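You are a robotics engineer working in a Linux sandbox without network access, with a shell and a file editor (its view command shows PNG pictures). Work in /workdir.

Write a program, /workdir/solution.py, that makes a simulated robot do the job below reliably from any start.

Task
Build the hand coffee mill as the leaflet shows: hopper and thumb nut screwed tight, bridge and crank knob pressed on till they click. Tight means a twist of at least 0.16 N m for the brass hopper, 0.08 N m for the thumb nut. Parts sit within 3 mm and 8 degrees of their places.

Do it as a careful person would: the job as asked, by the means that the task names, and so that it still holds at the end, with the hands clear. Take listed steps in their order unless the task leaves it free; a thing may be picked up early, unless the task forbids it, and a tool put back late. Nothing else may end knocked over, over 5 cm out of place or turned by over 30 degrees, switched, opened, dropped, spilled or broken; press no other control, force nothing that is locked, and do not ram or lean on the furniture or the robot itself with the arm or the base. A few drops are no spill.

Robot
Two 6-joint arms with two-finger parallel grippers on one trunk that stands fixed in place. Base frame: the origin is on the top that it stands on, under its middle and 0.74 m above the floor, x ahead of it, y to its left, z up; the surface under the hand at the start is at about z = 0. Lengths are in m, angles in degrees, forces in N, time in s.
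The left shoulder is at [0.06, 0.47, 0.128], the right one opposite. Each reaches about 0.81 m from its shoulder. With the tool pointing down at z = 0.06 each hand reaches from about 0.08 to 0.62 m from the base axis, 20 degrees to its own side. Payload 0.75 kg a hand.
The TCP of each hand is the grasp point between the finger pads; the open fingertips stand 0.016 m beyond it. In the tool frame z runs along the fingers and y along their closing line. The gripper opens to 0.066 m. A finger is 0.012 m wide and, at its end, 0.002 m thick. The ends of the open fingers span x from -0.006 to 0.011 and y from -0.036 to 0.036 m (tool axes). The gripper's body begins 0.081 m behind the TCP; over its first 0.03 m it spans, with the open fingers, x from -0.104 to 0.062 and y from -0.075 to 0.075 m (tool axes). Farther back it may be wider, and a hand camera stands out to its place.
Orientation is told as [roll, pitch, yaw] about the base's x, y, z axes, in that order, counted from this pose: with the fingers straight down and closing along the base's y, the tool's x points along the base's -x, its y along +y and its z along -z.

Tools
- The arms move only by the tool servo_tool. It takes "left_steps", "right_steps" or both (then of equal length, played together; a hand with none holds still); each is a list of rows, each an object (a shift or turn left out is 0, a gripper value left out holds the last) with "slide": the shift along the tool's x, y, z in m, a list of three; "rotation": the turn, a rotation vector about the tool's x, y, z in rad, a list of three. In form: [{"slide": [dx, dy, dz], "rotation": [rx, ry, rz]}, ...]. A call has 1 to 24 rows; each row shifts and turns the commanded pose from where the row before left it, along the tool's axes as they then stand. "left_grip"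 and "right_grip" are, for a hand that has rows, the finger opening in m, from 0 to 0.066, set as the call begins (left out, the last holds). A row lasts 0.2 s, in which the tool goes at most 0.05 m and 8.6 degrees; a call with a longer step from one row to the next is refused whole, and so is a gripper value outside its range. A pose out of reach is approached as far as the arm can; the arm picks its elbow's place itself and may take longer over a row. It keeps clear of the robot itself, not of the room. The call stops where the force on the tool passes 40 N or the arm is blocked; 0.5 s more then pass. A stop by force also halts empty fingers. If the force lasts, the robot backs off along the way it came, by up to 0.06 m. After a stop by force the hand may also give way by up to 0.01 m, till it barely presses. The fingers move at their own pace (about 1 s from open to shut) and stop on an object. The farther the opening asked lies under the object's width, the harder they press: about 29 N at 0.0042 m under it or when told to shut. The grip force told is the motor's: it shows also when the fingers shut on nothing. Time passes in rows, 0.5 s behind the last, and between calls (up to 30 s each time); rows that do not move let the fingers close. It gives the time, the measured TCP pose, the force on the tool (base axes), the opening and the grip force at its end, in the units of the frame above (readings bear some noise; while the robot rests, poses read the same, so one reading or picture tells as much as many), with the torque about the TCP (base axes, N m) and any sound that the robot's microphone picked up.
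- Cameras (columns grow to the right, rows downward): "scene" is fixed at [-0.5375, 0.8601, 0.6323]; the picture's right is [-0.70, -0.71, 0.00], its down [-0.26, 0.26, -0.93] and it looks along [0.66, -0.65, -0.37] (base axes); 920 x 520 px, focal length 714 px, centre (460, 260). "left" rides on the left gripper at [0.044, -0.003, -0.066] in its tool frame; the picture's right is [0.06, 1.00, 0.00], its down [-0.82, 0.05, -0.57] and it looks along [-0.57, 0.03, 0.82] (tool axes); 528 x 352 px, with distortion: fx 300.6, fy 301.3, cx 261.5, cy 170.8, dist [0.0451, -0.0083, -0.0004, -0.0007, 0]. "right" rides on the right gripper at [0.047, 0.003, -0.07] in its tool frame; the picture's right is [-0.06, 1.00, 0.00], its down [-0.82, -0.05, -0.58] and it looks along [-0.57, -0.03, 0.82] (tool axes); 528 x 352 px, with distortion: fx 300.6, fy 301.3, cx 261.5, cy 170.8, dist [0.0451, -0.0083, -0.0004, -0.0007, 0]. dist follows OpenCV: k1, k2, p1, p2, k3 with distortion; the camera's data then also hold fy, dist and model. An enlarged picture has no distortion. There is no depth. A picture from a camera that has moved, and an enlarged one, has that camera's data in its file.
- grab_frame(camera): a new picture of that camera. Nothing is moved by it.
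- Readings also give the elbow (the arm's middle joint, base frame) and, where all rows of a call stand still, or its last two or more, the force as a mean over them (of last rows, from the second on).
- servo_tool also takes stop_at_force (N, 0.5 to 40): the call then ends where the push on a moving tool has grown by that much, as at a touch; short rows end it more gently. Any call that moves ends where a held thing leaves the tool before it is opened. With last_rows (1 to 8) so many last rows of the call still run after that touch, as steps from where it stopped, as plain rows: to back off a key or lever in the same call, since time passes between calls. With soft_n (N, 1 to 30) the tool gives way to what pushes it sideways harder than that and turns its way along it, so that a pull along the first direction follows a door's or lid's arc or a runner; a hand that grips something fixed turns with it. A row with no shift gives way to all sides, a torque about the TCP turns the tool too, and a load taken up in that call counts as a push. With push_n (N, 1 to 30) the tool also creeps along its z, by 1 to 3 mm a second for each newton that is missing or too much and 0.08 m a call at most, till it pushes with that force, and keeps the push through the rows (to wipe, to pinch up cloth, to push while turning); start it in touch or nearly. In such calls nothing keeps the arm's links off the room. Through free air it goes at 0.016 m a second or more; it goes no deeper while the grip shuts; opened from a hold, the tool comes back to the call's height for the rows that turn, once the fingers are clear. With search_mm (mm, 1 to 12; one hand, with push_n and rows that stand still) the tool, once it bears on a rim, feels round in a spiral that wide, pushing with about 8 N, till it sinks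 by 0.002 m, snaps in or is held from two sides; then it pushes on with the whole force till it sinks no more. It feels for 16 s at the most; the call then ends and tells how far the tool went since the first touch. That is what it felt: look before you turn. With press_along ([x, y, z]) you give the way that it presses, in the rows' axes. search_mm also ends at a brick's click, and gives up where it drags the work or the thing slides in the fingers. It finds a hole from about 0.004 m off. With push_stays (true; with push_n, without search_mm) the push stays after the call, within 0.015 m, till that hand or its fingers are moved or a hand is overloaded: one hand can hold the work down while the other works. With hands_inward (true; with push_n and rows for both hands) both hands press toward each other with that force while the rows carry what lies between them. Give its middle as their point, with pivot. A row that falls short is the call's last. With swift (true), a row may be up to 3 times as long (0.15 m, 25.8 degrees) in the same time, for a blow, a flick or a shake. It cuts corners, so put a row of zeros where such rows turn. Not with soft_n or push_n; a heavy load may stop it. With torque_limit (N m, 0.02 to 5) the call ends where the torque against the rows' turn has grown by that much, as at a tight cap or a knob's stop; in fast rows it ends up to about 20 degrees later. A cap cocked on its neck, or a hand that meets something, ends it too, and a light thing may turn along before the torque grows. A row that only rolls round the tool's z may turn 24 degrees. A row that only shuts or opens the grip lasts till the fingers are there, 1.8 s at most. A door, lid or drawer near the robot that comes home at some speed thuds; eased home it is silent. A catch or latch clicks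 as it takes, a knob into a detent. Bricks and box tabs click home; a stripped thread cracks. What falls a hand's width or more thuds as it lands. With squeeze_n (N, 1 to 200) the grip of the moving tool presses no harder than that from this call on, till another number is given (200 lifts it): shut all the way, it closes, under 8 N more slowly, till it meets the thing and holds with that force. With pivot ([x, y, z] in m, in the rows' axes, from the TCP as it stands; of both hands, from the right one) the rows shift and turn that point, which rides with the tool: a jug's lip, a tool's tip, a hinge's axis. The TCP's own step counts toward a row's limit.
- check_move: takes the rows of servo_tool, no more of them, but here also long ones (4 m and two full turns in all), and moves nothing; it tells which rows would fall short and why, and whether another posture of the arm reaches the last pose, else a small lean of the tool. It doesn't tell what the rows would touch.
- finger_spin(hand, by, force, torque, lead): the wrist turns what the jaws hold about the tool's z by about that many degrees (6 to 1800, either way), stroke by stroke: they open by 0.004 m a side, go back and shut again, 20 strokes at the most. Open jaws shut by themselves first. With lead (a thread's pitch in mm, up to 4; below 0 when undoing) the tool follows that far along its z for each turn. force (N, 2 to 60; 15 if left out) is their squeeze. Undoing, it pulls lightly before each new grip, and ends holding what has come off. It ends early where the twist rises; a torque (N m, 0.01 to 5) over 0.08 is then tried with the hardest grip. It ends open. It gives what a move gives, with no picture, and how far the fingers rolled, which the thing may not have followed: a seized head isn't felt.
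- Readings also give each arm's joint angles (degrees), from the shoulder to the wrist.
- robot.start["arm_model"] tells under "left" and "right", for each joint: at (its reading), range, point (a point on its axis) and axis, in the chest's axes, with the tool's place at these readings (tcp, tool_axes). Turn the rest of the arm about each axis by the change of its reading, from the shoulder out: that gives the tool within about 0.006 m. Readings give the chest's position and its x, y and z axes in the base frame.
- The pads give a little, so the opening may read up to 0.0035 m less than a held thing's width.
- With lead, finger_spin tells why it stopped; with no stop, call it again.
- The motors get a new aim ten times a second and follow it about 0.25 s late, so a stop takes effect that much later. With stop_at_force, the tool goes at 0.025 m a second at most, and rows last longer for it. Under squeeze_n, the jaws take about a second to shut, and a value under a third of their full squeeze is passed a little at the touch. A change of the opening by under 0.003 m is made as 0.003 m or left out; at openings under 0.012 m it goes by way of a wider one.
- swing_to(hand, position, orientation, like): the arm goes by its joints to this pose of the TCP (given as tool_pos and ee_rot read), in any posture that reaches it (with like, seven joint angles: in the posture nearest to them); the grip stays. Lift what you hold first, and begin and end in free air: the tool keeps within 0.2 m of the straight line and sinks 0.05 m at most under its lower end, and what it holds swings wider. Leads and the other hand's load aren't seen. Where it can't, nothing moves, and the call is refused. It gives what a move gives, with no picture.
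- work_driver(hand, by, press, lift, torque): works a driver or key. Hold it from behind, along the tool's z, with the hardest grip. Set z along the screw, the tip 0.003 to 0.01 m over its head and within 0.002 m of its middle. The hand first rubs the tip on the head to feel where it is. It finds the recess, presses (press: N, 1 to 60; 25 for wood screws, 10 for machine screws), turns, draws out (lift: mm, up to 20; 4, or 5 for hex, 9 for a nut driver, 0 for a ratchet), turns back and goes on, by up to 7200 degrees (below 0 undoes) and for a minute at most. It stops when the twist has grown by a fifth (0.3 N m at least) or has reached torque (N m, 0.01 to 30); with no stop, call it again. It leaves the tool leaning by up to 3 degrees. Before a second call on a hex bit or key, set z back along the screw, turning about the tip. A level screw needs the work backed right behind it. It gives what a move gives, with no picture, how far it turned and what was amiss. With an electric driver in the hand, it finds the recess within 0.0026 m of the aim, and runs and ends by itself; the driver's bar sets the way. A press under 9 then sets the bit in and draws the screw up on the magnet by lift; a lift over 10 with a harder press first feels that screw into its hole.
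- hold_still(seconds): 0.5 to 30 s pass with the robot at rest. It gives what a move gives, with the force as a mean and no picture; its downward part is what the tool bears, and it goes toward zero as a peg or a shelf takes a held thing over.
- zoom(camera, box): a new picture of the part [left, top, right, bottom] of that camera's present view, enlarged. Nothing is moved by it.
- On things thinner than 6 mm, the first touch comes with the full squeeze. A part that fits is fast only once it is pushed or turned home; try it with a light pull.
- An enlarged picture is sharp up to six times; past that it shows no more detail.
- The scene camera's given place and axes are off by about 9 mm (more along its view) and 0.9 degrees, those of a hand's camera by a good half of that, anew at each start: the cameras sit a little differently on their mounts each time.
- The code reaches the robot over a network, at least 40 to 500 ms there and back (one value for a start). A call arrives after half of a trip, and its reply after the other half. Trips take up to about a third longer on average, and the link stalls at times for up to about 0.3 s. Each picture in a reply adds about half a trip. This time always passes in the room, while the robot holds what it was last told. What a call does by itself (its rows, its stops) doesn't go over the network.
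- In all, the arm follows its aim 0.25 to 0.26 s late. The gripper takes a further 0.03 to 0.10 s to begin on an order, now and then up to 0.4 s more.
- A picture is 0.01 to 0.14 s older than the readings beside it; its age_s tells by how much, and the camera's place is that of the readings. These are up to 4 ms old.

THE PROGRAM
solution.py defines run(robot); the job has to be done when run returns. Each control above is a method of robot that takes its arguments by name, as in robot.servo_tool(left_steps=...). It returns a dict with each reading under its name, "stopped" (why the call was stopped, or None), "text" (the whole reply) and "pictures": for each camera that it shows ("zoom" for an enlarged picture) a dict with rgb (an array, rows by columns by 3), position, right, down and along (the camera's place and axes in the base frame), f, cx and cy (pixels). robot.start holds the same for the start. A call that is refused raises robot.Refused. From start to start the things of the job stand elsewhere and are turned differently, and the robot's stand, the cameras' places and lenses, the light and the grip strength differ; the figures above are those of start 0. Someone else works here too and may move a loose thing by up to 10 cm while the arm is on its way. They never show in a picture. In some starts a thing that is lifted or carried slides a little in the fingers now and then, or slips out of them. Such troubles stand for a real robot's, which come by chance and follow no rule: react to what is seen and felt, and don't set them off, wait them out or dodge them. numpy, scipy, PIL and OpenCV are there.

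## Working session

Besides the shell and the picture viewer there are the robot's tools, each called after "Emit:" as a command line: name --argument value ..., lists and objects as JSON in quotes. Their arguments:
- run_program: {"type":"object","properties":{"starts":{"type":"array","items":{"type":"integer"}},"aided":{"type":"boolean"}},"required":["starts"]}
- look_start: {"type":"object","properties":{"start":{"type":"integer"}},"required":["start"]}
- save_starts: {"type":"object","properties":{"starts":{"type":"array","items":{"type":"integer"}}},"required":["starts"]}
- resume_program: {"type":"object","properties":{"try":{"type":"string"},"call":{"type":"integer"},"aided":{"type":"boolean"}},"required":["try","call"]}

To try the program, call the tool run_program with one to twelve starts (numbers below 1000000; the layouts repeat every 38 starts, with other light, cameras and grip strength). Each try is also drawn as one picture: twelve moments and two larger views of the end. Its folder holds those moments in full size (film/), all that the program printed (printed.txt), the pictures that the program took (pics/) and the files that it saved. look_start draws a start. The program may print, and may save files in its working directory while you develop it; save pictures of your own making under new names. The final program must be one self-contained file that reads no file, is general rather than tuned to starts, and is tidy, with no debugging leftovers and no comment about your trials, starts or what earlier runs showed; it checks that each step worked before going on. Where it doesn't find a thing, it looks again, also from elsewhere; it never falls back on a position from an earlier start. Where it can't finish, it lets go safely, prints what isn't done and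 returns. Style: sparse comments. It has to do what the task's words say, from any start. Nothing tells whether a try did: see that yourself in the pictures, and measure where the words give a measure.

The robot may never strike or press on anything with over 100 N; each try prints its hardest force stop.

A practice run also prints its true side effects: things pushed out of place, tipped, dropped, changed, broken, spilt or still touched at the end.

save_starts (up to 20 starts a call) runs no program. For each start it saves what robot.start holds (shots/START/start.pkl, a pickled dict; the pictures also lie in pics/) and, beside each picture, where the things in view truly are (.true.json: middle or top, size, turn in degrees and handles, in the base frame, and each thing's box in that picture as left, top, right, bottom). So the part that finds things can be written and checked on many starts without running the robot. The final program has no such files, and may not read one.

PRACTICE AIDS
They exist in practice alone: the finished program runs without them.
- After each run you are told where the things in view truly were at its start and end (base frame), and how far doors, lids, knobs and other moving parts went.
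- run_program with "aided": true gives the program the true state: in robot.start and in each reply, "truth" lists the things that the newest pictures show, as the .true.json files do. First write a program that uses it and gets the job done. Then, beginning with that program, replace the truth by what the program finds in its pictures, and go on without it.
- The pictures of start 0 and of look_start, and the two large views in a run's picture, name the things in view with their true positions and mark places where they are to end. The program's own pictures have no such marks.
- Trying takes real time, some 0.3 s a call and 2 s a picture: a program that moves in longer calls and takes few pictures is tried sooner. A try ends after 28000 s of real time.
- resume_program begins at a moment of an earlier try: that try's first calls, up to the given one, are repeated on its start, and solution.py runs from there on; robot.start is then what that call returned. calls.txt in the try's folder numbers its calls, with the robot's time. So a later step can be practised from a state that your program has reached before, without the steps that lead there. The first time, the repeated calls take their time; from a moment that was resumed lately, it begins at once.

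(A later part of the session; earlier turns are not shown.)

View /tmp/a.png

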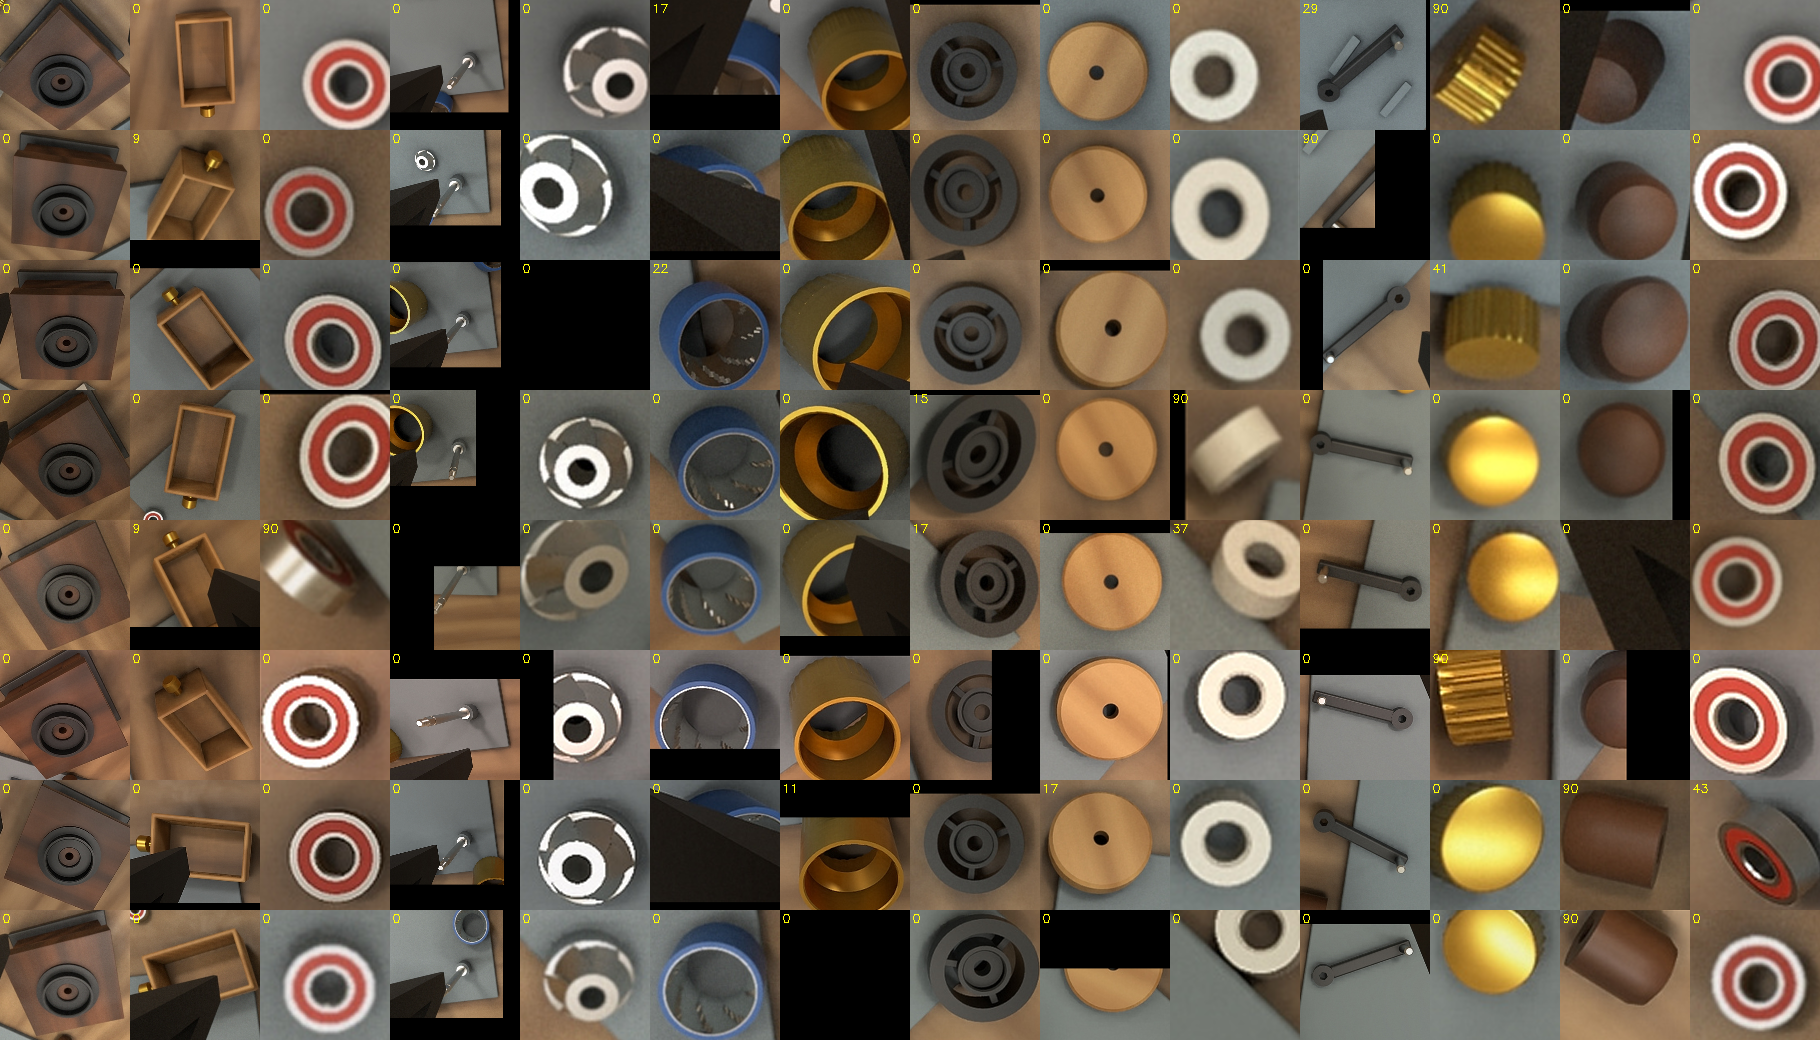

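```bash
cd /workdir; wc -l src/*.py dev/*.py | tail -60; cat src/p0_base.py src/p1_shape.py src/p2_parts.py
```

```text
    90 src/p0_base.py
   113 src/p1_shape.py
   106 src/p2_parts.py
   170 src/p3_fit.py
   240 src/p4_arm.py
    70 src/p5_calib.py
   116 src/p6_room.py
   190 src/p7_bench.py
    14 dev/a1.py
    16 dev/a10.py
    16 dev/a11.py
    18 dev/a12.py
    15 dev/a13.py
    46 dev/a14.py
     9 dev/a15.py
    25 dev/a16.py
    14 dev/a17.py
    30 dev/a18.py
    12 dev/a19.py
     6 dev/a2.py
    28 dev/a20.py
     4 dev/a21.py
    13 dev/a22.py
    21 dev/a23.py
    24 dev/a24.py
    14 dev/a25.py
     6 dev/a26.py
     6 dev/a27.py
    31 dev/a28.py
    18 dev/a29.py
    37 dev/a3.py
     4 dev/a30.py
    18 dev/a31.py
    23 dev/a4.py
    38 dev/a5.py
     6 dev/a6.py
    44 dev/a7.py
    31 dev/a8.py
    12 dev/a9.py
     6 dev/build.py
    77 dev/e.py
    58 dev/f.py
    45 dev/h.py
    18 dev/mont.py
    17 dev/notes.py
    38 dev/s1.py
    72 dev/shapes0.py
    13 dev/sv.py
    59 dev/t1.py
    30 dev/t2.py
    31 dev/t3.py
    49 dev/t4.py
     6 dev/t5.py
    27 dev/t6.py
    40 dev/vz.py
    67 dev/x0.py
  2347 total
"""Builds the hand coffee mill: every part is found and steered by fitting its outline in the hand cameras."""
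from copy import copy
from functools import lru_cache
from itertools import product

import numpy as np
import cv2
from numpy.lib.stride_tricks import sliding_window_view
from scipy.spatial import ConvexHull
from scipy.spatial.transform import Rotation

MM = 1e-3
DEG = np.pi / 180
EX, EY, EZ = np.eye(3)


# ---------------------------------------------------------------- poses

def unit(v):
    v = np.asarray(v, float)
    return v / (np.linalg.norm(v, axis=-1, keepdims=True) + 1e-12)


def norm(v):
    return float(np.linalg.norm(v))


def wrap(angle, period=2 * np.pi):
    return (angle + period / 2) % period - period / 2


def rot(vector):
    return cv2.Rodrigues(np.asarray(vector, float))[0]


def rotvec(matrix):
    return Rotation.from_matrix(matrix[:3, :3]).as_rotvec()


def pose(p=(0, 0, 0), turn=None):
    T = np.eye(4)
    T[:3, 3] = p
    if turn is not None:
        turn = np.asarray(turn, float)
        T[:3, :3] = turn if turn.ndim == 2 else rot(turn)
    return T


def inv(T):
    return pose(-T[:3, :3].T @ T[:3, 3], T[:3, :3].T)


def apply(T, points):
    return np.asarray(points) @ T[:3, :3].T + T[:3, 3]


def shifted(T, by):
    return pose(T[:3, 3] + by, T[:3, :3])


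def nudged(T, step):
    """Shifts a pose and turns it about its own origin, both in the outer axes."""
    return pose(T[:3, 3] + step[:3], rot(step[3:]) @ T[:3, :3])


def gap_to(A, B):
    return np.r_[B[:3, 3] - A[:3, 3], rotvec(B[:3, :3] @ A[:3, :3].T)]


def squared_up(matrix):
    u, _, v = np.linalg.svd(np.asarray(matrix, float))
    return u @ v


def turn_between(a, b):
    axis = np.cross(unit(a), unit(b))
    return unit(axis) * np.arctan2(norm(axis), unit(a) @ unit(b))


def heading(v):
    return float(np.arctan2(v[1], v[0]))


def level(angle):
    return np.array([np.cos(angle), np.sin(angle), 0.0])


def tilt_of(T):
    return float(np.arccos(np.clip(T[2, 2], -1, 1)))


# ---------------------------------------------------------------- shapes

class Shape:
    """Solids that hide what lies behind them, and the edges that show in a picture. Built in mm."""

    def __init__(self):
        self.points, self.tangents, self.weights = np.zeros((0, 3)), np.zeros((0, 3)), np.zeros(0)
        self.bands, self.walls, self.hulls = np.zeros((0, 6)), [], []
        self.corners = np.zeros((0, 3))

    def _add(self, points, tangents, weight):
        self.points = np.vstack([self.points, points * MM])
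        self.tangents = np.vstack([self.tangents, tangents])
        self.weights = np.r_[self.weights, np.full(len(points), weight)]
        return self

    def circle(self, r, z, n=40, at=(0, 0), weight=1.0, arc=(0, 360)):
        a = (arc[0] + (np.arange(n) + 0.5) / n * (arc[1] - arc[0])) * DEG
        ring = np.c_[at[0] + r * np.cos(a), at[1] + r * np.sin(a), np.full(n, z)]
        return self._add(ring, np.c_[-np.sin(a), np.cos(a), np.zeros(n)], weight)

    def line(self, a, b, n=12, weight=1.0):
        a, b = np.array(a, float), np.array(b, float)
        s = (np.arange(n)[:, None] + 0.5) / n
        return self._add(a + s * (b - a), np.tile(unit(b - a), (n, 1)), weight)

    def loop(self, corners, n=12, weight=1.0):
        for a, b in zip(corners, corners[1:] + corners[:1]):
            self.line(a, b, n, weight)
        return self

    def wall(self, r0, z0, r1, z1, n=8, at=(0, 0), weight=1.0):
        """The two outlines of a round wall, which depend on where it is seen from."""
        self.walls.append((np.array([r0, z0, r1, z1, *at]) * MM, n, weight))
        return self

    def lathe(self, profile, at=(0, 0)):
        p = np.array(profile, float)
        bands = np.c_[p, np.roll(p, -1, 0), np.tile(at, (len(p), 1))]
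        self.bands = np.vstack([self.bands, bands[np.maximum(bands[:, 0], bands[:, 2]) > 0] * MM])
        r, a = p[:, 0].max(), np.arange(12) * np.pi / 6
        rims = [np.c_[at[0] + r * np.cos(a), at[1] + r * np.sin(a), np.full(12, z)] for z in (p[:, 1].min(), p[:, 1].max())]
        self.corners = np.vstack([self.corners, np.vstack(rims) * MM])
        return self

    def hull(self, corners):
        corners = np.array(corners, float) * MM
        self.hulls.append(np.unique(ConvexHull(corners).equations.round(9), axis=0))
        self.corners = np.vstack([self.corners, corners])
        return self

    def block(self, xs, ys, zs):
        return self.hull([(x, y, z) for x in xs for y in ys for z in zs])

    def turned(self, profile, unseen=(), walls=(), at=(0, 0)):
        """A round solid with a circle at each corner of its profile."""
        for k, (r, z) in enumerate(profile):
            if r > 0 and k not in unseen:
                self.circle(r, z, int(np.clip(3 * r, 14, 48)), at)
        for k in walls:
            self.wall(*profile[k], *profile[k + 1], int(np.clip(0.7 * abs(profile[k + 1][1] - profile[k][1]), 4, 16)), at)
        return self.lathe(profile, at)

    def bare(self):
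        edges = copy(self)
        edges.hulls = []
        return edges

    def edges(self, eye):
        points, tangents, weights = [self.points], [self.tangents], [self.weights]
        for (r0, z0, r1, z1, x, y), n, weight in self.walls:
            e = eye - (x, y, 0)
            cosine = (r0 + (r1 - r0) * (e[2] - z0) / (z1 - z0)) / (np.hypot(e[0], e[1]) + 1e-9)
            for side in (-1, 1):
                out = level(heading(e) + side * np.arccos(np.clip(cosine, -1, 1)))
                a, b = out * (r0 + 2e-5) + (x, y, z0), out * (r1 + 2e-5) + (x, y, z1)
                points.append(a + (np.arange(n)[:, None] + 0.5) / n * (b - a))
                tangents.append(np.tile(unit(b - a), (n, 1)))
                weights.append(np.full(n, weight if abs(cosine) < 0.98 else 0.0))
        return np.vstack(points), np.vstack(tangents), np.concatenate(weights)

    def hides(self, points, eye, skin=0.5 * MM):
        """Which of the points cannot be seen from the eye."""
        rays = eye - points
        reach = np.linalg.norm(rays, axis=1)
        rays = rays / reach[:, None]
        hidden = np.zeros(len(points), bool)
        with np.errstate(divide='ignore', invalid='ignore'):
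            for planes in self.hulls:
                rate = rays @ planes[:, :3].T
                t = -(points @ planes[:, :3].T + planes[:, 3]) / np.where(abs(rate) < 1e-9, 1e-9, rate)
                first = np.maximum(np.where(rate < 0, t, -1).max(1), 0)
                hidden |= np.minimum(np.where(rate >= 0, t, 9).min(1), reach) - first > skin
            if len(self.bands):
                r0, z0, r1, z1, x, y = self.bands.T
                px, py, pz = points[:, :1] - x, points[:, 1:2] - y, points[:, 2:] - z0
                dx, dy, dz = rays[:, :1], rays[:, 1:2], rays[:, 2:]
                flat = abs(z1 - z0) < 1e-7
                t = -pz / dz
                r = np.hypot(px + t * dx, py + t * dy)
                hit = flat & (t > skin) & (t < reach[:, None]) & ((r - r0) * (r - r1) < 0)
                slope = (r1 - r0) / np.where(flat, 1, z1 - z0)
                rim = r0 + slope * pz
                a = dx * dx + dy * dy - (slope * dz) ** 2
                b = px * dx + py * dy - rim * slope * dz
                root = np.sqrt(b * b - a * (px * px + py * py - rim * rim))
                for t in ((-b + root) / a, (-b - root) / a):
                    z = pz + t * dz
                    hit |= ~flat & (t > skin) & (t < reach[:, None]) & (z * (z - z1 + z0) < 0)
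                hidden |= hit.any(1)
        return hidden



# ---------------------------------------------------------------- the kit (mm, each part standing on z = 0)

def oblong(x, y, z):
    return [(-x, -y, z), (x, -y, z), (x, y, z), (-x, y, z)]


def hexagon(across, z):
    return [tuple(level((k + 0.5) * np.pi / 3) * across / np.sqrt(3) + z * EZ) for k in range(6)]


def case_shape(front=True):
    s = Shape()
    s.block((-61.5, 61.5), (-61.5, 61.5), (2, 14.2)).loop(oblong(61.5, 61.5, 14.3), 10).loop(oblong(61.5, 61.5, 2), 10, 0.6)
    s.block((-56, 56), (-56, 56), (56, 76)).loop(oblong(56, 56, 76), 16).loop(oblong(56, 56, 56), 10, 0.6)
    for x, y, _ in oblong(1, 1, 0):
        s.line((56 * x, 56 * y, 56), (56 * x, 56 * y, 76), 4).line((52 * x, 52 * y, 14), (52 * x, 52 * y, 56), 6)
    a, b, c, d = oblong(52, 52, 14.3)
    s.line(b, c, 10).line(c, d, 10).line(d, a, 10)
    if front:
        s.block((-52, -28.6), (-52, 52), (14, 56)).block((28.6, 52), (-52, 52), (14, 56)).block((-29, 29), (40, 52), (14, 56))
        for x in (-1, 1):
            s.line((52 * x, -52, 14.3), (28.6 * x, -52, 14.3), 4).line((28.6 * x, -52, 14), (28.6 * x, -52, 56), 8)
    else:
        s.block((-52, 52), (-52, 52), (14, 56)).line(a, b, 10)
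    collar = [(34, 76.05), (34, 80), (26.5, 80), (26.5, 90), (24.4, 90), (23.5, 89), (23.5, 80), (12.2, 80), (11.3, 79.1), (11.3, 76.05)]
    return s.turned(collar, (5, 8), (2,)).circle(4.25, 76.05, 14)


def drawer_shape():
    s, w, l, h, t = Shape(), 27.6, 45, 39.7, 3.1
    s.block((-w, t - w), (-l, l), (0, h)).block((w - t, w), (-l, l), (0, h)).block((-w, w), (-l, l), (0, 2))
    s.block((-w, w), (-l, t - l), (0, h)).block((-w, w), (l - t, l), (0, h))
    s.loop(oblong(w, l, h), 14).loop(oblong(w, l, 0), 14).loop(oblong(w - t, l - t, h), 14).loop(oblong(w - t, l - t, 2), 10, 0.5)
    for x, y, _ in oblong(w, l, 0):
        s.line((x, y, 0), (x, y, h), 8)
    return s.hull([(8 * np.cos(a), y, 20 + 8 * np.sin(a)) for a in np.arange(8) * np.pi / 4 for y in (-64, -52)])


def spindle_shape():
    profile = [(0, 0), (3, 0), (4, 1), (4, 24.5), (7, 24.5), (7, 26.7), (4, 26.7), (4, 68), (4, 110.7), (3.4, 110.8),
               (3.4, 118.8), (2.95, 118.9), (2.95, 127.4), (1.9, 129), (0, 129)]
    s = Shape().turned(profile, (7, 9, 10, 11, 12), (2, 4, 6, 7, 11, 12))
    return s.wall(3.8, 111, 3.8, 118, 5, weight=0.5)


def hex_shape():
    s = Shape().lathe([(0, 90), (3.2, 90), (3.2, 118), (0, 118)]).loop(hexagon(6.7, 118), 4)
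    for x, y, _ in hexagon(6.7, 0):
        s.line((x, y, 111.5), (x, y, 118), 10)
    return s


def crank_shape():
    s = Shape().lathe([(3.7, 0), (10, 0), (10, 8), (3.7, 8)]).wall(10, 0, 10, 8, 5).loop(hexagon(7.2, 8), 3)
    s.block((9, 85), (-5.2, 5.2), (0.2, 6.8))
    for z in (0, 8):
        s.circle(10, z, 32, arc=(32, 328))
    for z in (0.2, 6.8):
        s.line((11, -5.2, z), (85, -5.2, z), 16).line((11, 5.2, z), (85, 5.2, z), 16).line((85, -5.2, z), (85, 5.2, z), 4)
    return s.turned([(0, 6.8), (4, 6.8), (4, 25), (2.8, 26), (0, 26)], (2,), (1,), (78, 0))


def bridge_shape():
    s = Shape().turned([(25.7, 0), (25.7, 6), (30, 6), (30, 14), (22, 14), (22, 0)], (1,), (0, 2))
    return s.turned([(14.6, 3), (14.6, 14), (12.1, 14), (11.3, 13.2), (11.3, 10), (4.7, 10), (4.7, 3)], (3, 6))


class Kind:
    """A part: its looks, its bulk as rounded boxes (middle, half sizes, corner radius) and its height in the mill.

    A grip is (x, y, width, height of the fingertips, direction of the hand or None for any).
    """

    def __init__(self, name, shape, seat, tips=(), grips=(), bulk=None):
        self.name, self.shape, self.seat = name, shape, seat * MM
        low, high = shape.corners.min(0), shape.corners.max(0)
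        self.middle, self.size, self.height, self.radius = (low + high) / 2, norm(high - low), high[2], -low[0]
        self.round = not grips
        r, h = self.radius / MM, self.height / MM / 2
        self.bulk = np.array(bulk or [(0, 0, h, r, r, h, r)], float) * MM
        self.grips = list(grips) or [(0, 0, 2 * self.bulk[0, 3] / MM, tip, None) for tip in tips]


def round_part(profile, unseen=(), walls=(0,)):
    return Shape().turned(profile, unseen, walls)


PLAIN_CASE, SPINDLE_HEX = case_shape(False), hex_shape()
CASE = Kind('case', case_shape(), 0, grips=[(0, 0, 53, 81.5, None)],
            bulk=[(0, 0, 7, 61.5, 61.5, 7, 0), (0, 0, 45, 56, 56, 31, 0), (0, 0, 83, 26.5, 26.5, 7, 26.5)])
DRAWER = Kind('drawer', drawer_shape(), 14, grips=[(0, y, 56, 20, way) for y in (-28, -18) for way in (90, -90)],
              bulk=[(0, 0, 20, 28, 45, 20, 0), (0, -55, 20, 8, 10, 8, 0)])
BEARING = Kind('bearing', round_part([(11, 0), (11, 8), (4.9, 8), (4.3, 7.4), (4.3, 0)], (3, 4)).circle(9.2, 8, 28).circle(6.05, 8, 20), 76, [3])
SPINDLE = Kind('spindle', spindle_shape(), 59.5, [55, 75], bulk=[(0, 0, 64.5, 4, 4, 64.5, 4)])
CONE = Kind('cone burr', round_part([(14, 0), (14, 9), (12.1, 9), (8, 20), (4.3, 20), (4.3, 0)], (2, 5), (0, 2)), 86, [2.5])
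RING = Kind('ring burr', round_part([(23, 0), (23, 26), (20, 26), (15, 0)]), 80, [16])
HOPPER = Kind('hopper', round_part([(30, 0), (30, 62), (27, 62), (27, 32.5), (19.3, 21), (26.6, 20), (26.6, 0)], (5, 6)), 80, [28])
BRIDGE = Kind('bridge', bridge_shape(), 136, [7.5])
LID = Kind('lid', round_part([(30, 0), (30, 9), (28, 11), (4.5, 11), (4.5, 5.6), (26, 5.6), (26, 0)], (5, 6)), 150, [2.5])
SPACER = Kind('spacer', round_part([(9, 0), (9, 8), (5.15, 8), (4.35, 7.2), (4.35, 0.5)], (3,)), 161, [2])
CRANK = Kind('crank', crank_shape(), 169, grips=[(x, 0, 10.4, 1.8, way) for x in (20, 35) for way in (0, 180)],
             bulk=[(0, 0, 4, 10, 10, 4, 10), (47, 0, 3.5, 38, 5.2, 3.5, 0), (78, 0, 13, 4, 4, 13, 4)])
NUT = Kind('thumb nut', round_part([(0, 0), (12, 0), (12, 14.6), (0, 15)], (), (1,)), 177, [4])
KNOB = Kind('crank knob', round_part([(0, 0), (14, 0), (14, 25), (12, 30), (0, 32)], (2,), (1, 2)), 177, [10])
```

```bash
cd /workdir; cat src/p3_fit.py src/p4_arm.py
```

```text
# ---------------------------------------------------------------- fitting a shape to pictures

SLIDE = 24


class View:
    """An undistorted picture, the camera's pose and what of the robot stands in the way."""

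    def __init__(self, picture):
        self.rgb = picture['rgb']
        self.f, self.centre = picture['f'], np.array([picture['cx'], picture['cy']]) - 0.5
        self.size = np.array(self.rgb.shape[1::-1])
        self.told = pose(picture['position'], squared_up(np.c_[picture['right'], picture['down'], picture['along']]))
        self.camera, self.blockers, self.grains = self.told, [], {}
        self.tone = cv2.GaussianBlur(self.rgb.astype(np.float32), (0, 0), 0.7) + 25

    @property
    def eye(self):
        return self.camera[:3, 3]

    def local(self, points):
        return (np.asarray(points) - self.eye) @ self.camera[:3, :3]

    def pixels(self, points):
        points = self.local(points)
        return points[..., :2] / np.maximum(points[..., 2:], 1e-3) * self.f + self.centre

    def rays(self, pixels):
        xy = (np.asarray(pixels, float) - self.centre) / self.f
        return unit(np.concatenate([xy, np.ones_like(xy[..., :1])], -1) @ self.camera[:3, :3].T)

    def at_height(self, pixels, z):
        rays = self.rays(pixels)
        return self.eye + rays * ((z - self.eye[2]) / np.minimum(rays[..., 2:], -0.02))

    def inside(self, pixels, margin=2):
        return ((pixels > margin) & (pixels < self.size - 1 - margin)).all(-1)

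    def steps(self, pixels, normals, reach):
        """The change in tone along each normal from -reach to reach pixels, and the tone there."""
        along = np.arange(-reach - 1, reach + 2, dtype=np.float32)[None, :, None]
        line = pixels[:, None].astype(np.float32) + along * normals[:, None].astype(np.float32)
        aside = (normals[:, None, ::-1] * (1, -1)).astype(np.float32)
        tone = sum(cv2.remap(self.tone, line + k * aside, None, cv2.INTER_LINEAR, borderMode=cv2.BORDER_REPLICATE)
                   for k in (-2.5, -1.25, 0, 1.25, 2.5)) / 5
        change = (tone[:, 2:] - tone[:, :-2]) / 2
        grey = change.mean(2, keepdims=True)
        return np.sqrt(grey[..., 0] ** 2 + 2 * ((change - grey) ** 2).mean(2)), tone[:, 1:-1].mean(2)

    def grain(self, pitch):
        """The direction of the edges, doubled and weighed by how clear they are, in cells of so many pixels."""
        if pitch not in self.grains:
            soft = np.log(cv2.GaussianBlur(self.tone, (0, 0), 0.35 * pitch))
            small = cv2.resize(soft, None, fx=1 / pitch, fy=1 / pitch, interpolation=cv2.INTER_AREA)
            gx, gy = (cv2.Sobel(small, cv2.CV_32F, *d, ksize=3, scale=0.125) for d in ((1, 0), (0, 1)))
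            xx, xy, yy = (gx * gx).mean(2), (gx * gy).mean(2), (gy * gy).mean(2)
            size = np.sqrt(xx + yy)
            worth = clarity(0.7 * size) * size / np.maximum(cv2.dilate(size, np.ones((3, 3))), 1e-6) / (xx + yy + 1e-9)
            self.grains[pitch] = [np.pad(a * worth, SLIDE + 2) for a in (xx - yy, 2 * xy)]
        return self.grains[pitch]


def outline(view, shape, T, blockers=()):
    """The visible edge points of a shape: places, pixels, normals in the picture, weights and indices."""
    eye = apply(inv(T), view.eye)
    local, tangents, weights = shape.edges(eye)
    points = apply(T, local)
    pixels = view.pixels(points)
    keep = np.flatnonzero((weights > 0) & (view.local(points)[:, 2] > 0.01) & view.inside(pixels, 3))
    keep = keep[~shape.hides(local[keep], eye)]
    for other, where in [*view.blockers, *blockers]:
        back = inv(where)
        keep = keep[~other.hides(apply(back, points[keep]), apply(back, view.eye))]
    points, pixels = points[keep], pixels[keep]
    way = unit(view.pixels(points + 1e-4 * tangents[keep] @ T[:3, :3].T) - pixels)
    return points, pixels, way[:, ::-1] * (1, -1), weights[keep], keep


def clarity(strength):
    return strength ** 2 / (strength ** 2 + 0.022 ** 2)


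def nearest_edges(view, pixels, normals, spread):
    """For each point the likeliest edge along its normal: its distance in pixels and how much it counts."""
    reach = int(np.clip(2.5 * spread, 3, 60))
    s, tone = view.steps(pixels, normals, reach)
    peak = (s[:, 1:-1] >= s[:, :-2]) & (s[:, 1:-1] > s[:, 2:])
    mid = (s / tone)[:, 1:-1]
    away = np.arange(1 - reach, reach)
    worth = peak * clarity(mid) * (mid / (mid.max(1, keepdims=True) + 1e-9)) ** 0.3 * np.exp(-0.5 * (away / spread) ** 2)
    rows, best = np.arange(len(s)), worth.argmax(1)
    a, b, c = s[rows, best], s[rows, best + 1], s[rows, best + 2]
    return away[best] + np.clip(0.5 * (a - c) / (a - 2 * b + c - 1e-9), -0.5, 0.5), (clarity(mid) * peak)[rows, best]


def pixel_rates(view, points, normals, origin):
    """How far each point moves along its normal for a shift of the shape and a turn about its origin."""
    local = view.local(points)
    shift = view.f / local[:, 2:] * np.c_[normals, -(normals * local[:, :2]).sum(1) / local[:, 2]] @ view.camera[:3, :3].T
    return np.c_[shift, np.cross(points - origin, shift)]


def stiffness(shift, turn):
    return np.diag(1 / np.r_[np.broadcast_to(shift, 3), np.broadcast_to(turn, 3)] ** 2)


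class Fit:
    def __init__(self, T, score, count, firmness):
        self.T, self.score, self.count, self.firmness = T, score, count, firmness


def refine(views, shape, T, prior, blockers=(), spreads=(6, 4, 3, 2, 1.5, 1.2), around=None):
    """Moves the pose till the shape's edges lie on the pictures' edges; the prior ties it to where it is expected."""
    around = T if around is None else around
    score, count, H = 0.0, 0, np.zeros((6, 6))
    for spread in spreads:
        rates, misses, counts, weights = [], [], [], []
        for view in views:
            points, pixels, normals, weight, _ = outline(view, shape, T, blockers)
            if len(points):
                miss, clear = nearest_edges(view, pixels, normals, spread)
                rates.append(pixel_rates(view, points, normals, T[:3, 3]))
                misses.append(miss)
                counts.append(clear * weight)
                weights.append(weight)
        if not rates:
            return Fit(T, 0.0, 0, H)
        J, miss, worth = np.vstack(rates), np.concatenate(misses), np.concatenate(counts)
        pull, step = gap_to(T, around), np.zeros(6)
        for _ in range(4):
            w = worth / (1 + ((miss - J @ step) / (0.6 * spread)) ** 2) ** 2 / (0.7 + 0.5 * spread) ** 2
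            H = (J.T * w) @ J
            step = np.linalg.solve(H + prior, J.T @ (w * miss) + prior @ pull)
        T = nudged(T, step)
        count = len(miss)
        score = float(worth @ np.exp(-0.5 * (miss - J @ step) ** 2) / np.concatenate(weights).sum())
    return Fit(T, score, count, H)


def slide_search(view, shape, T, reach, blockers=(), keep=3, same_height=False, finest=1.5):
    """The poses, shifted across the picture by up to so many pixels, at which most edges are met."""
    points, pixels, normals, weights, _ = outline(view, shape, T, blockers)
    if len(pixels) < 12:
        return []
    pitch = max(finest, np.ceil(2 * reach / SLIDE) / 2)
    radius = max(int(reach / pitch), 1)
    u, v = (np.round((pixels + 0.5) / pitch - 0.5).astype(int) + SLIDE + 2 - radius).T
    cos2, sin2 = (sliding_window_view(a, (2 * radius + 1,) * 2)[v, u] for a in view.grain(pitch))
    nx, ny = normals.T.astype(np.float32)[..., None, None]
    total = np.tensordot(weights.astype(np.float32), np.maximum(cos2 * (nx * nx - ny * ny) + sin2 * (2 * nx * ny), 0) ** 2, 1)
    away = np.arange(-radius, radius + 1)
    total = cv2.GaussianBlur(total, (0, 0), 0.6) * (1 - 0.1 * (away ** 2 + away[:, None] ** 2) / radius ** 2)
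    rows, cols = np.nonzero(total >= cv2.dilate(total, np.ones((5, 5))))
    anchor, found = points.mean(0), []
    for k in np.argsort(-total[rows, cols])[:keep]:
        pixel = view.pixels(anchor) + pitch * np.array([away[cols[k]], away[rows[k]]])
        there = view.at_height(pixel, anchor[2]) if same_height else view.eye + view.rays(pixel) * norm(anchor - view.eye)
        found.append((float(total[rows[k], cols[k]] / weights.sum()), shifted(T, there - anchor)))
    return found


def match(view, shape, T, prior, reach, blockers=(), depths=None):
    """The best fit within reach of the expected pose: at its height, or else at these shares of its distance."""
    ray = apply(T, shape.corners.mean(0)) - view.eye
    pixels = min(reach * view.f / norm(ray), 170)
    starts = [T] + [start for depth in depths or (1,)
                    for _, start in slide_search(view, shape, shifted(T, (depth - 1) * ray), pixels, blockers, 2, not depths)]
    fits = [refine([view], shape, start, prior, blockers, (10, 8, 6, 4, 3, 2, 1.5, 1.2)[0 if depths else 2:]) for start in starts]
    return max(fits, key=lambda fit: fit.score * min(fit.count, 40))

# ---------------------------------------------------------------- one arm

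FINGERS_DOWN = np.diag([-1.0, 1.0, -1.0])
OPEN = 0.066
TIP = 0.016
SAG = np.array([0, 2.5, 1.95, 6.4, 2.05, 0]) * DEG
PLAY = np.array([0.25, 0.12, 0.1, 0.12, 0.06, 0.32]) * DEG
LOADED_PLAY = np.array([0, 1.2, 1.1, 0, 0, 0]) * DEG
JITTER = np.array([0.07, 0.12, 0.22, 0.2, 0.25, 0.2]) * DEG
GAIN = np.array([43, 265, 227, 10.4, 37, 10.4])
ERROR_SIZES = np.r_[np.array([1.5, 1.2, 1.2, 4, 4, 4]) * DEG, [4 * MM] * 3, [0.45 * DEG] * 3, np.array([1.0, 1.5, 2.0, 2.0]) * DEG]


class Trouble(Exception):
    pass


def hand_turn(facing, lean=0.0):
    """The tool's axes: the camera looks toward `facing`, and the fingers lean that way from straight down."""
    return rot(EZ * facing) @ rot(-EY * lean) @ FINGERS_DOWN


class Arm:
    """Kinematics and motion. Poses are true ones: the errors learnt from pictures are taken into account."""

    def __init__(self, robot, side):
        self.robot, self.side = robot, side
        self.sign = 1 if side == 'left' else -1
        start, used = robot.start, [0, 1, 3, 4, 5, 6]
        model = start['arm_model'][side]
        chest = pose(start['chest position'], squared_up(np.transpose(start['chest axes'])))
        self.q0 = np.array(model['at'])[used] * DEG
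        self.limits = np.array(model['range'])[used] * DEG
        self.pivots = apply(chest, np.array(model['point'])[used])
        self.axes = unit(np.array(model['axis'])[used]) @ chest[:3, :3].T
        self.home = chest @ pose(model['tcp'], squared_up(np.transpose(model['tool_axes'])))
        self.shoulder = self.pivots[1]
        picture = start['pictures'][side]
        self.told_mount = inv(self.home) @ View(picture).told
        self.lens = picture['f'], np.array([picture['cx'], picture['cy']]), np.array(picture['rgb'].shape[1::-1])
        self.errors = np.zeros(16)
        self.q, self.gap, self.force, self.reply = self.q0.copy(), start[side + '_finger_gap'], np.zeros(3), start
        self.lag = np.zeros(6)
        self.drift = np.zeros((6, 2))
        self.drift_doubt = np.tile(np.diag([0.25, 0.1]) ** 2 * DEG ** 2, (6, 1, 1))
        self.aim = self.chain(self.q - SAG * self.load(self.q))[0]
        self.held, self.lost = None, False

    def chain(self, q):
        R, t = np.eye(3), np.zeros(3)
        axes, pivots = np.empty((6, 3)), np.empty((6, 3))
        for j in range(6):
            axes[j], pivots[j] = R @ self.axes[j], R @ self.pivots[j] + t
            R = R @ rot(self.axes[j] * (q[j] - self.q0[j]))
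            t = pivots[j] - R @ self.pivots[j]
        T = pose(t, R) @ self.home
        return T, np.vstack([np.cross(axes, T[:3, 3] - pivots).T, axes.T]), pivots

    def load(self, q):
        T, J, _ = self.chain(q)
        return J.T @ np.r_[-EZ, 0.1 * T[1, 2], -0.1 * T[0, 2], 0]

    def bend(self, q):
        return self.errors[:6] + np.r_[0, self.errors[12:], 0] * self.load(q)

    def tool(self, q=None):
        q = self.q if q is None else q
        return self.chain(q + self.bend(q))[0]

    @property
    def mount(self):
        return self.told_mount @ pose(self.errors[6:9], self.errors[9:12])

    def invert(self, T, q):
        q = q.copy()
        for _ in range(25):
            now, J, _ = self.chain(q)
            miss = gap_to(now, T)
            if abs(miss).max() < 1e-6:
                return q
            step = np.linalg.solve(J.T @ J + 1e-7 * np.eye(6), J.T @ miss)
            q += step / max(1, abs(step).max() / 0.5)
        return None

    def solve(self, T, near=None):
        """The motor angles for a true pose, or None."""
        if near is None:
            wrist = T[:3, 3] - 0.2 * T[:3, 2] - self.shoulder
            if norm(wrist) > 0.6:
                return None
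            near = np.array([0, 0, 100, 0, 75, 0]) * DEG
            near[0] = wrap(self.q0[0] + self.axes[0, 2] * (heading(wrist) - heading(self.pivots[4] - self.shoulder)))
            seed = self.chain(near)[0]
            near[5] = rotvec(seed.T[:3, :3] @ rot(turn_between(T[:3, 2], seed[:3, 2])) @ T[:3, :3])[2] * (self.axes[5] @ self.home[:3, 2])
            q = self.solve(T, near)
            if q is not None and q[4] + self.errors[4] < 0:
                q = self.solve(T, np.r_[q[:3], q[3] + np.pi, -q[4] - 2 * self.errors[4], q[5] + np.pi])
            return None if q is None else wrap(q)
        q = self.invert(T, near + self.bend(near))
        return None if q is None else q - self.bend(q - self.errors[:6])

    def room(self, q):
        """The least angle left to a joint's end or to a stretched or flipped posture."""
        if q is None:
            return -1.0
        return float(min((q - self.limits[:, 0]).min(), (self.limits[:, 1] - q).min(), q[2] - 27 * DEG, 156 * DEG - q[2], q[4] - 12 * DEG))

    def read(self, reply):
        side = self.side
        if side + '_tool_pos' in reply:
            turn = Rotation.from_euler('xyz', reply[side + '_ee_rot'], degrees=True).as_matrix() @ FINGERS_DOWN
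            q = np.array(reply[side + '_joint angles'])[[0, 1, 3, 4, 5, 6]] * DEG
            fine = self.invert(pose(reply[side + '_tool_pos'], turn), q)
            self.q = fine if fine is not None and abs(fine - q).max() < DEG else q
            self.gap, self.force, self.reply = reply[side + '_finger_gap'], np.array(reply[side + '_ft_force']), reply

    def aim_for(self, q, lag, force=None):
        """What to command for the motors to rest at q, pushing with a force."""
        push = 0 if force is None else self.chain(q)[1][:3].T @ force / GAIN
        load = self.load(q)
        return q - SAG * load - self.drift[:, 0] + (PLAY + LOADED_PLAY * abs(load) + self.drift[:, 1]) * lag + push

    def send(self, aims, grip=None, **options):
        """Plays commanded joint angles, one a row. Returns why the arm stopped, if it did."""
        rows = []
        for q in aims:
            T = self.chain(q)[0]
            first, gap = self.aim, gap_to(self.aim, T)
            parts = int(max(norm(gap[:3]) / 0.048, norm(gap[3:]) / (8.3 * DEG))) + 1
            for k in range(1, parts + 1):
                goal = nudged(first, gap * k / parts)
                step, self.aim = inv(self.aim) @ goal, goal
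                rows.append({'slide': step[:3, 3].tolist(), 'rotation': rotvec(step).tolist()})
        if grip is not None:
            options[self.side + '_grip'] = float(np.clip(grip, 0, OPEN))
        rows = rows or [{'slide': [0.0, 0.0, 0.0]}]
        for first in range(0, len(rows), 24):
            reply = self.robot.servo_tool(**{self.side + '_steps': rows[first:first + 24]}, **options)
            options.pop(self.side + '_grip', None)
            self.read(reply)
            if reply['stopped'] or 'short' in reply['text']:
                self.resync()
                return reply['stopped'] or 'fell short'
        return None

    def resync(self):
        self.aim, self.lag, self.lost = self.chain(self.q)[0], np.zeros(6), True

    def play(self, path, grip=None, learn=True, force=None, **options):
        """Follows motor angles, leading each joint by its friction, and then takes the lead off so that it rests."""
        aims, before, start = [], self.q, self.q
        for q in path:
            self.lag = np.clip(self.lag + (q - before) / (0.03 * DEG), -1, 1)
            aims.append(self.aim_for(q, self.lag, force))
            before = q
        lag, self.lag = self.lag, np.zeros(6)
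        stop = self.send(aims + aims[-1:] * 2 + [self.aim_for(before, self.lag, force)], grip, **options)
        if learn and not stop and force is None:
            self.learn(start, before, lag)
        return stop

    def learn(self, start, goal, lag):
        """Updates each joint's sag and friction from where it came to rest."""
        miss = self.q - goal
        if self.lost or abs(miss).max() > 1.4 * DEG:
            self.aim, self.lost = self.chain(self.aim_for(self.q, 0))[0], False
            return
        stirred = np.maximum(abs(goal - start), abs(self.q - start)) > 0.1 * DEG
        for j in np.flatnonzero(stirred & (abs(lag) > 0.99)):
            doubt = self.drift_doubt[j] + np.diag([0.04 * DEG + min(0.01 * abs(goal - start).max(), 0.12 * DEG), 0.015 * DEG]) ** 2
            h = np.array([1, -lag[j]])
            gain = doubt @ h / (h @ doubt @ h + JITTER[j] ** 2)
            self.drift[j] += gain * miss[j]
            self.drift_doubt[j] = doubt - np.outer(gain, h @ doubt)

    @staticmethod
    def timing(rows):
        n = int(np.ceil(rows + min(2.0, 1.5 * rows)))
        speed = np.minimum(np.minimum(np.arange(n) + 0.5, n - 0.5 - np.arange(n)), 2.5)
        return np.cumsum(speed) / speed.sum()

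    def straight(self, T, speed=0.1, start=None):
        q = self.q if start is None else start
        first = self.tool(q)
        gap, path = gap_to(first, T), []
        for s in self.timing(max(norm(gap[:3]) / (0.2 * speed), norm(gap[3:]) / (6.5 * DEG), 0.01)):
            q = self.solve(nudged(first, gap * s), q)
            if self.room(q) < -8 * DEG or (q < self.limits[:, 0]).any() or (q > self.limits[:, 1]).any():
                raise Trouble('a pose is out of reach of the %s arm' % self.side)
            path.append(q)
        return path

    def move(self, T, speed=0.1, grip=None, **options):
        return self.play(self.straight(T, speed), grip, **options)

    def settle(self, T, within=0.4 * MM, tries=6):
        """Corrects the rest position till the fingertips are that close to the pose."""
        for _ in range(tries):
            if self.miss(T) < within:
                break
            if self.play(self.straight(T, 0.05)):
                break
        return self.miss(T)

    def miss(self, T):
        gap = gap_to(self.tool(), T)
        return max(norm(gap[:3] * (1, 1, 0.6)), 0.06 * norm(gap[3:]))

    def grip(self, opening, **options):
        return self.send([], opening, **options)

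    def look(self, target=None, size=None):
        """A picture that just holds a ball of that size at the target; else the whole view."""
        f, centre, full = self.lens
        box = np.r_[0, 0, full]
        if target is not None:
            p = apply(inv(self.tool() @ self.mount), target)
            half = np.clip(f * size / 2 / max(p[2], 0.02), full[1] / 12, full[1] / 2) * np.array([full[0] / full[1], 1])
            middle = np.clip(centre + f * p[:2] / max(p[2], 0.02), half, full - half)
            box = np.r_[middle - half, middle + half]
        return self.snap(box)

    def snap(self, box):
        view = View(self.robot.zoom(camera=self.side, box=[int(round(v)) for v in box])['pictures']['zoom'])
        q = self.invert(view.told @ inv(self.told_mount), self.q)
        if q is not None and abs(q - self.q).max() < 2 * DEG:
            self.q = q
        view.arm, view.q, view.tool, view.camera = self, self.q, self.tool(), self.camera()
        view.blockers = [(finger_shape(round(self.gap / MM, 1)), view.tool)]
        return view

    def camera(self, q=None):
        return self.tool(q) @ self.mount

    def pose_to_see(self, target, facing, lean, distance):
        turn = hand_turn(facing, lean)
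        eye = np.asarray(target) - turn @ self.mount[:3, 2] * distance
        return pose(eye - turn @ self.mount[:3, 3], turn)
```

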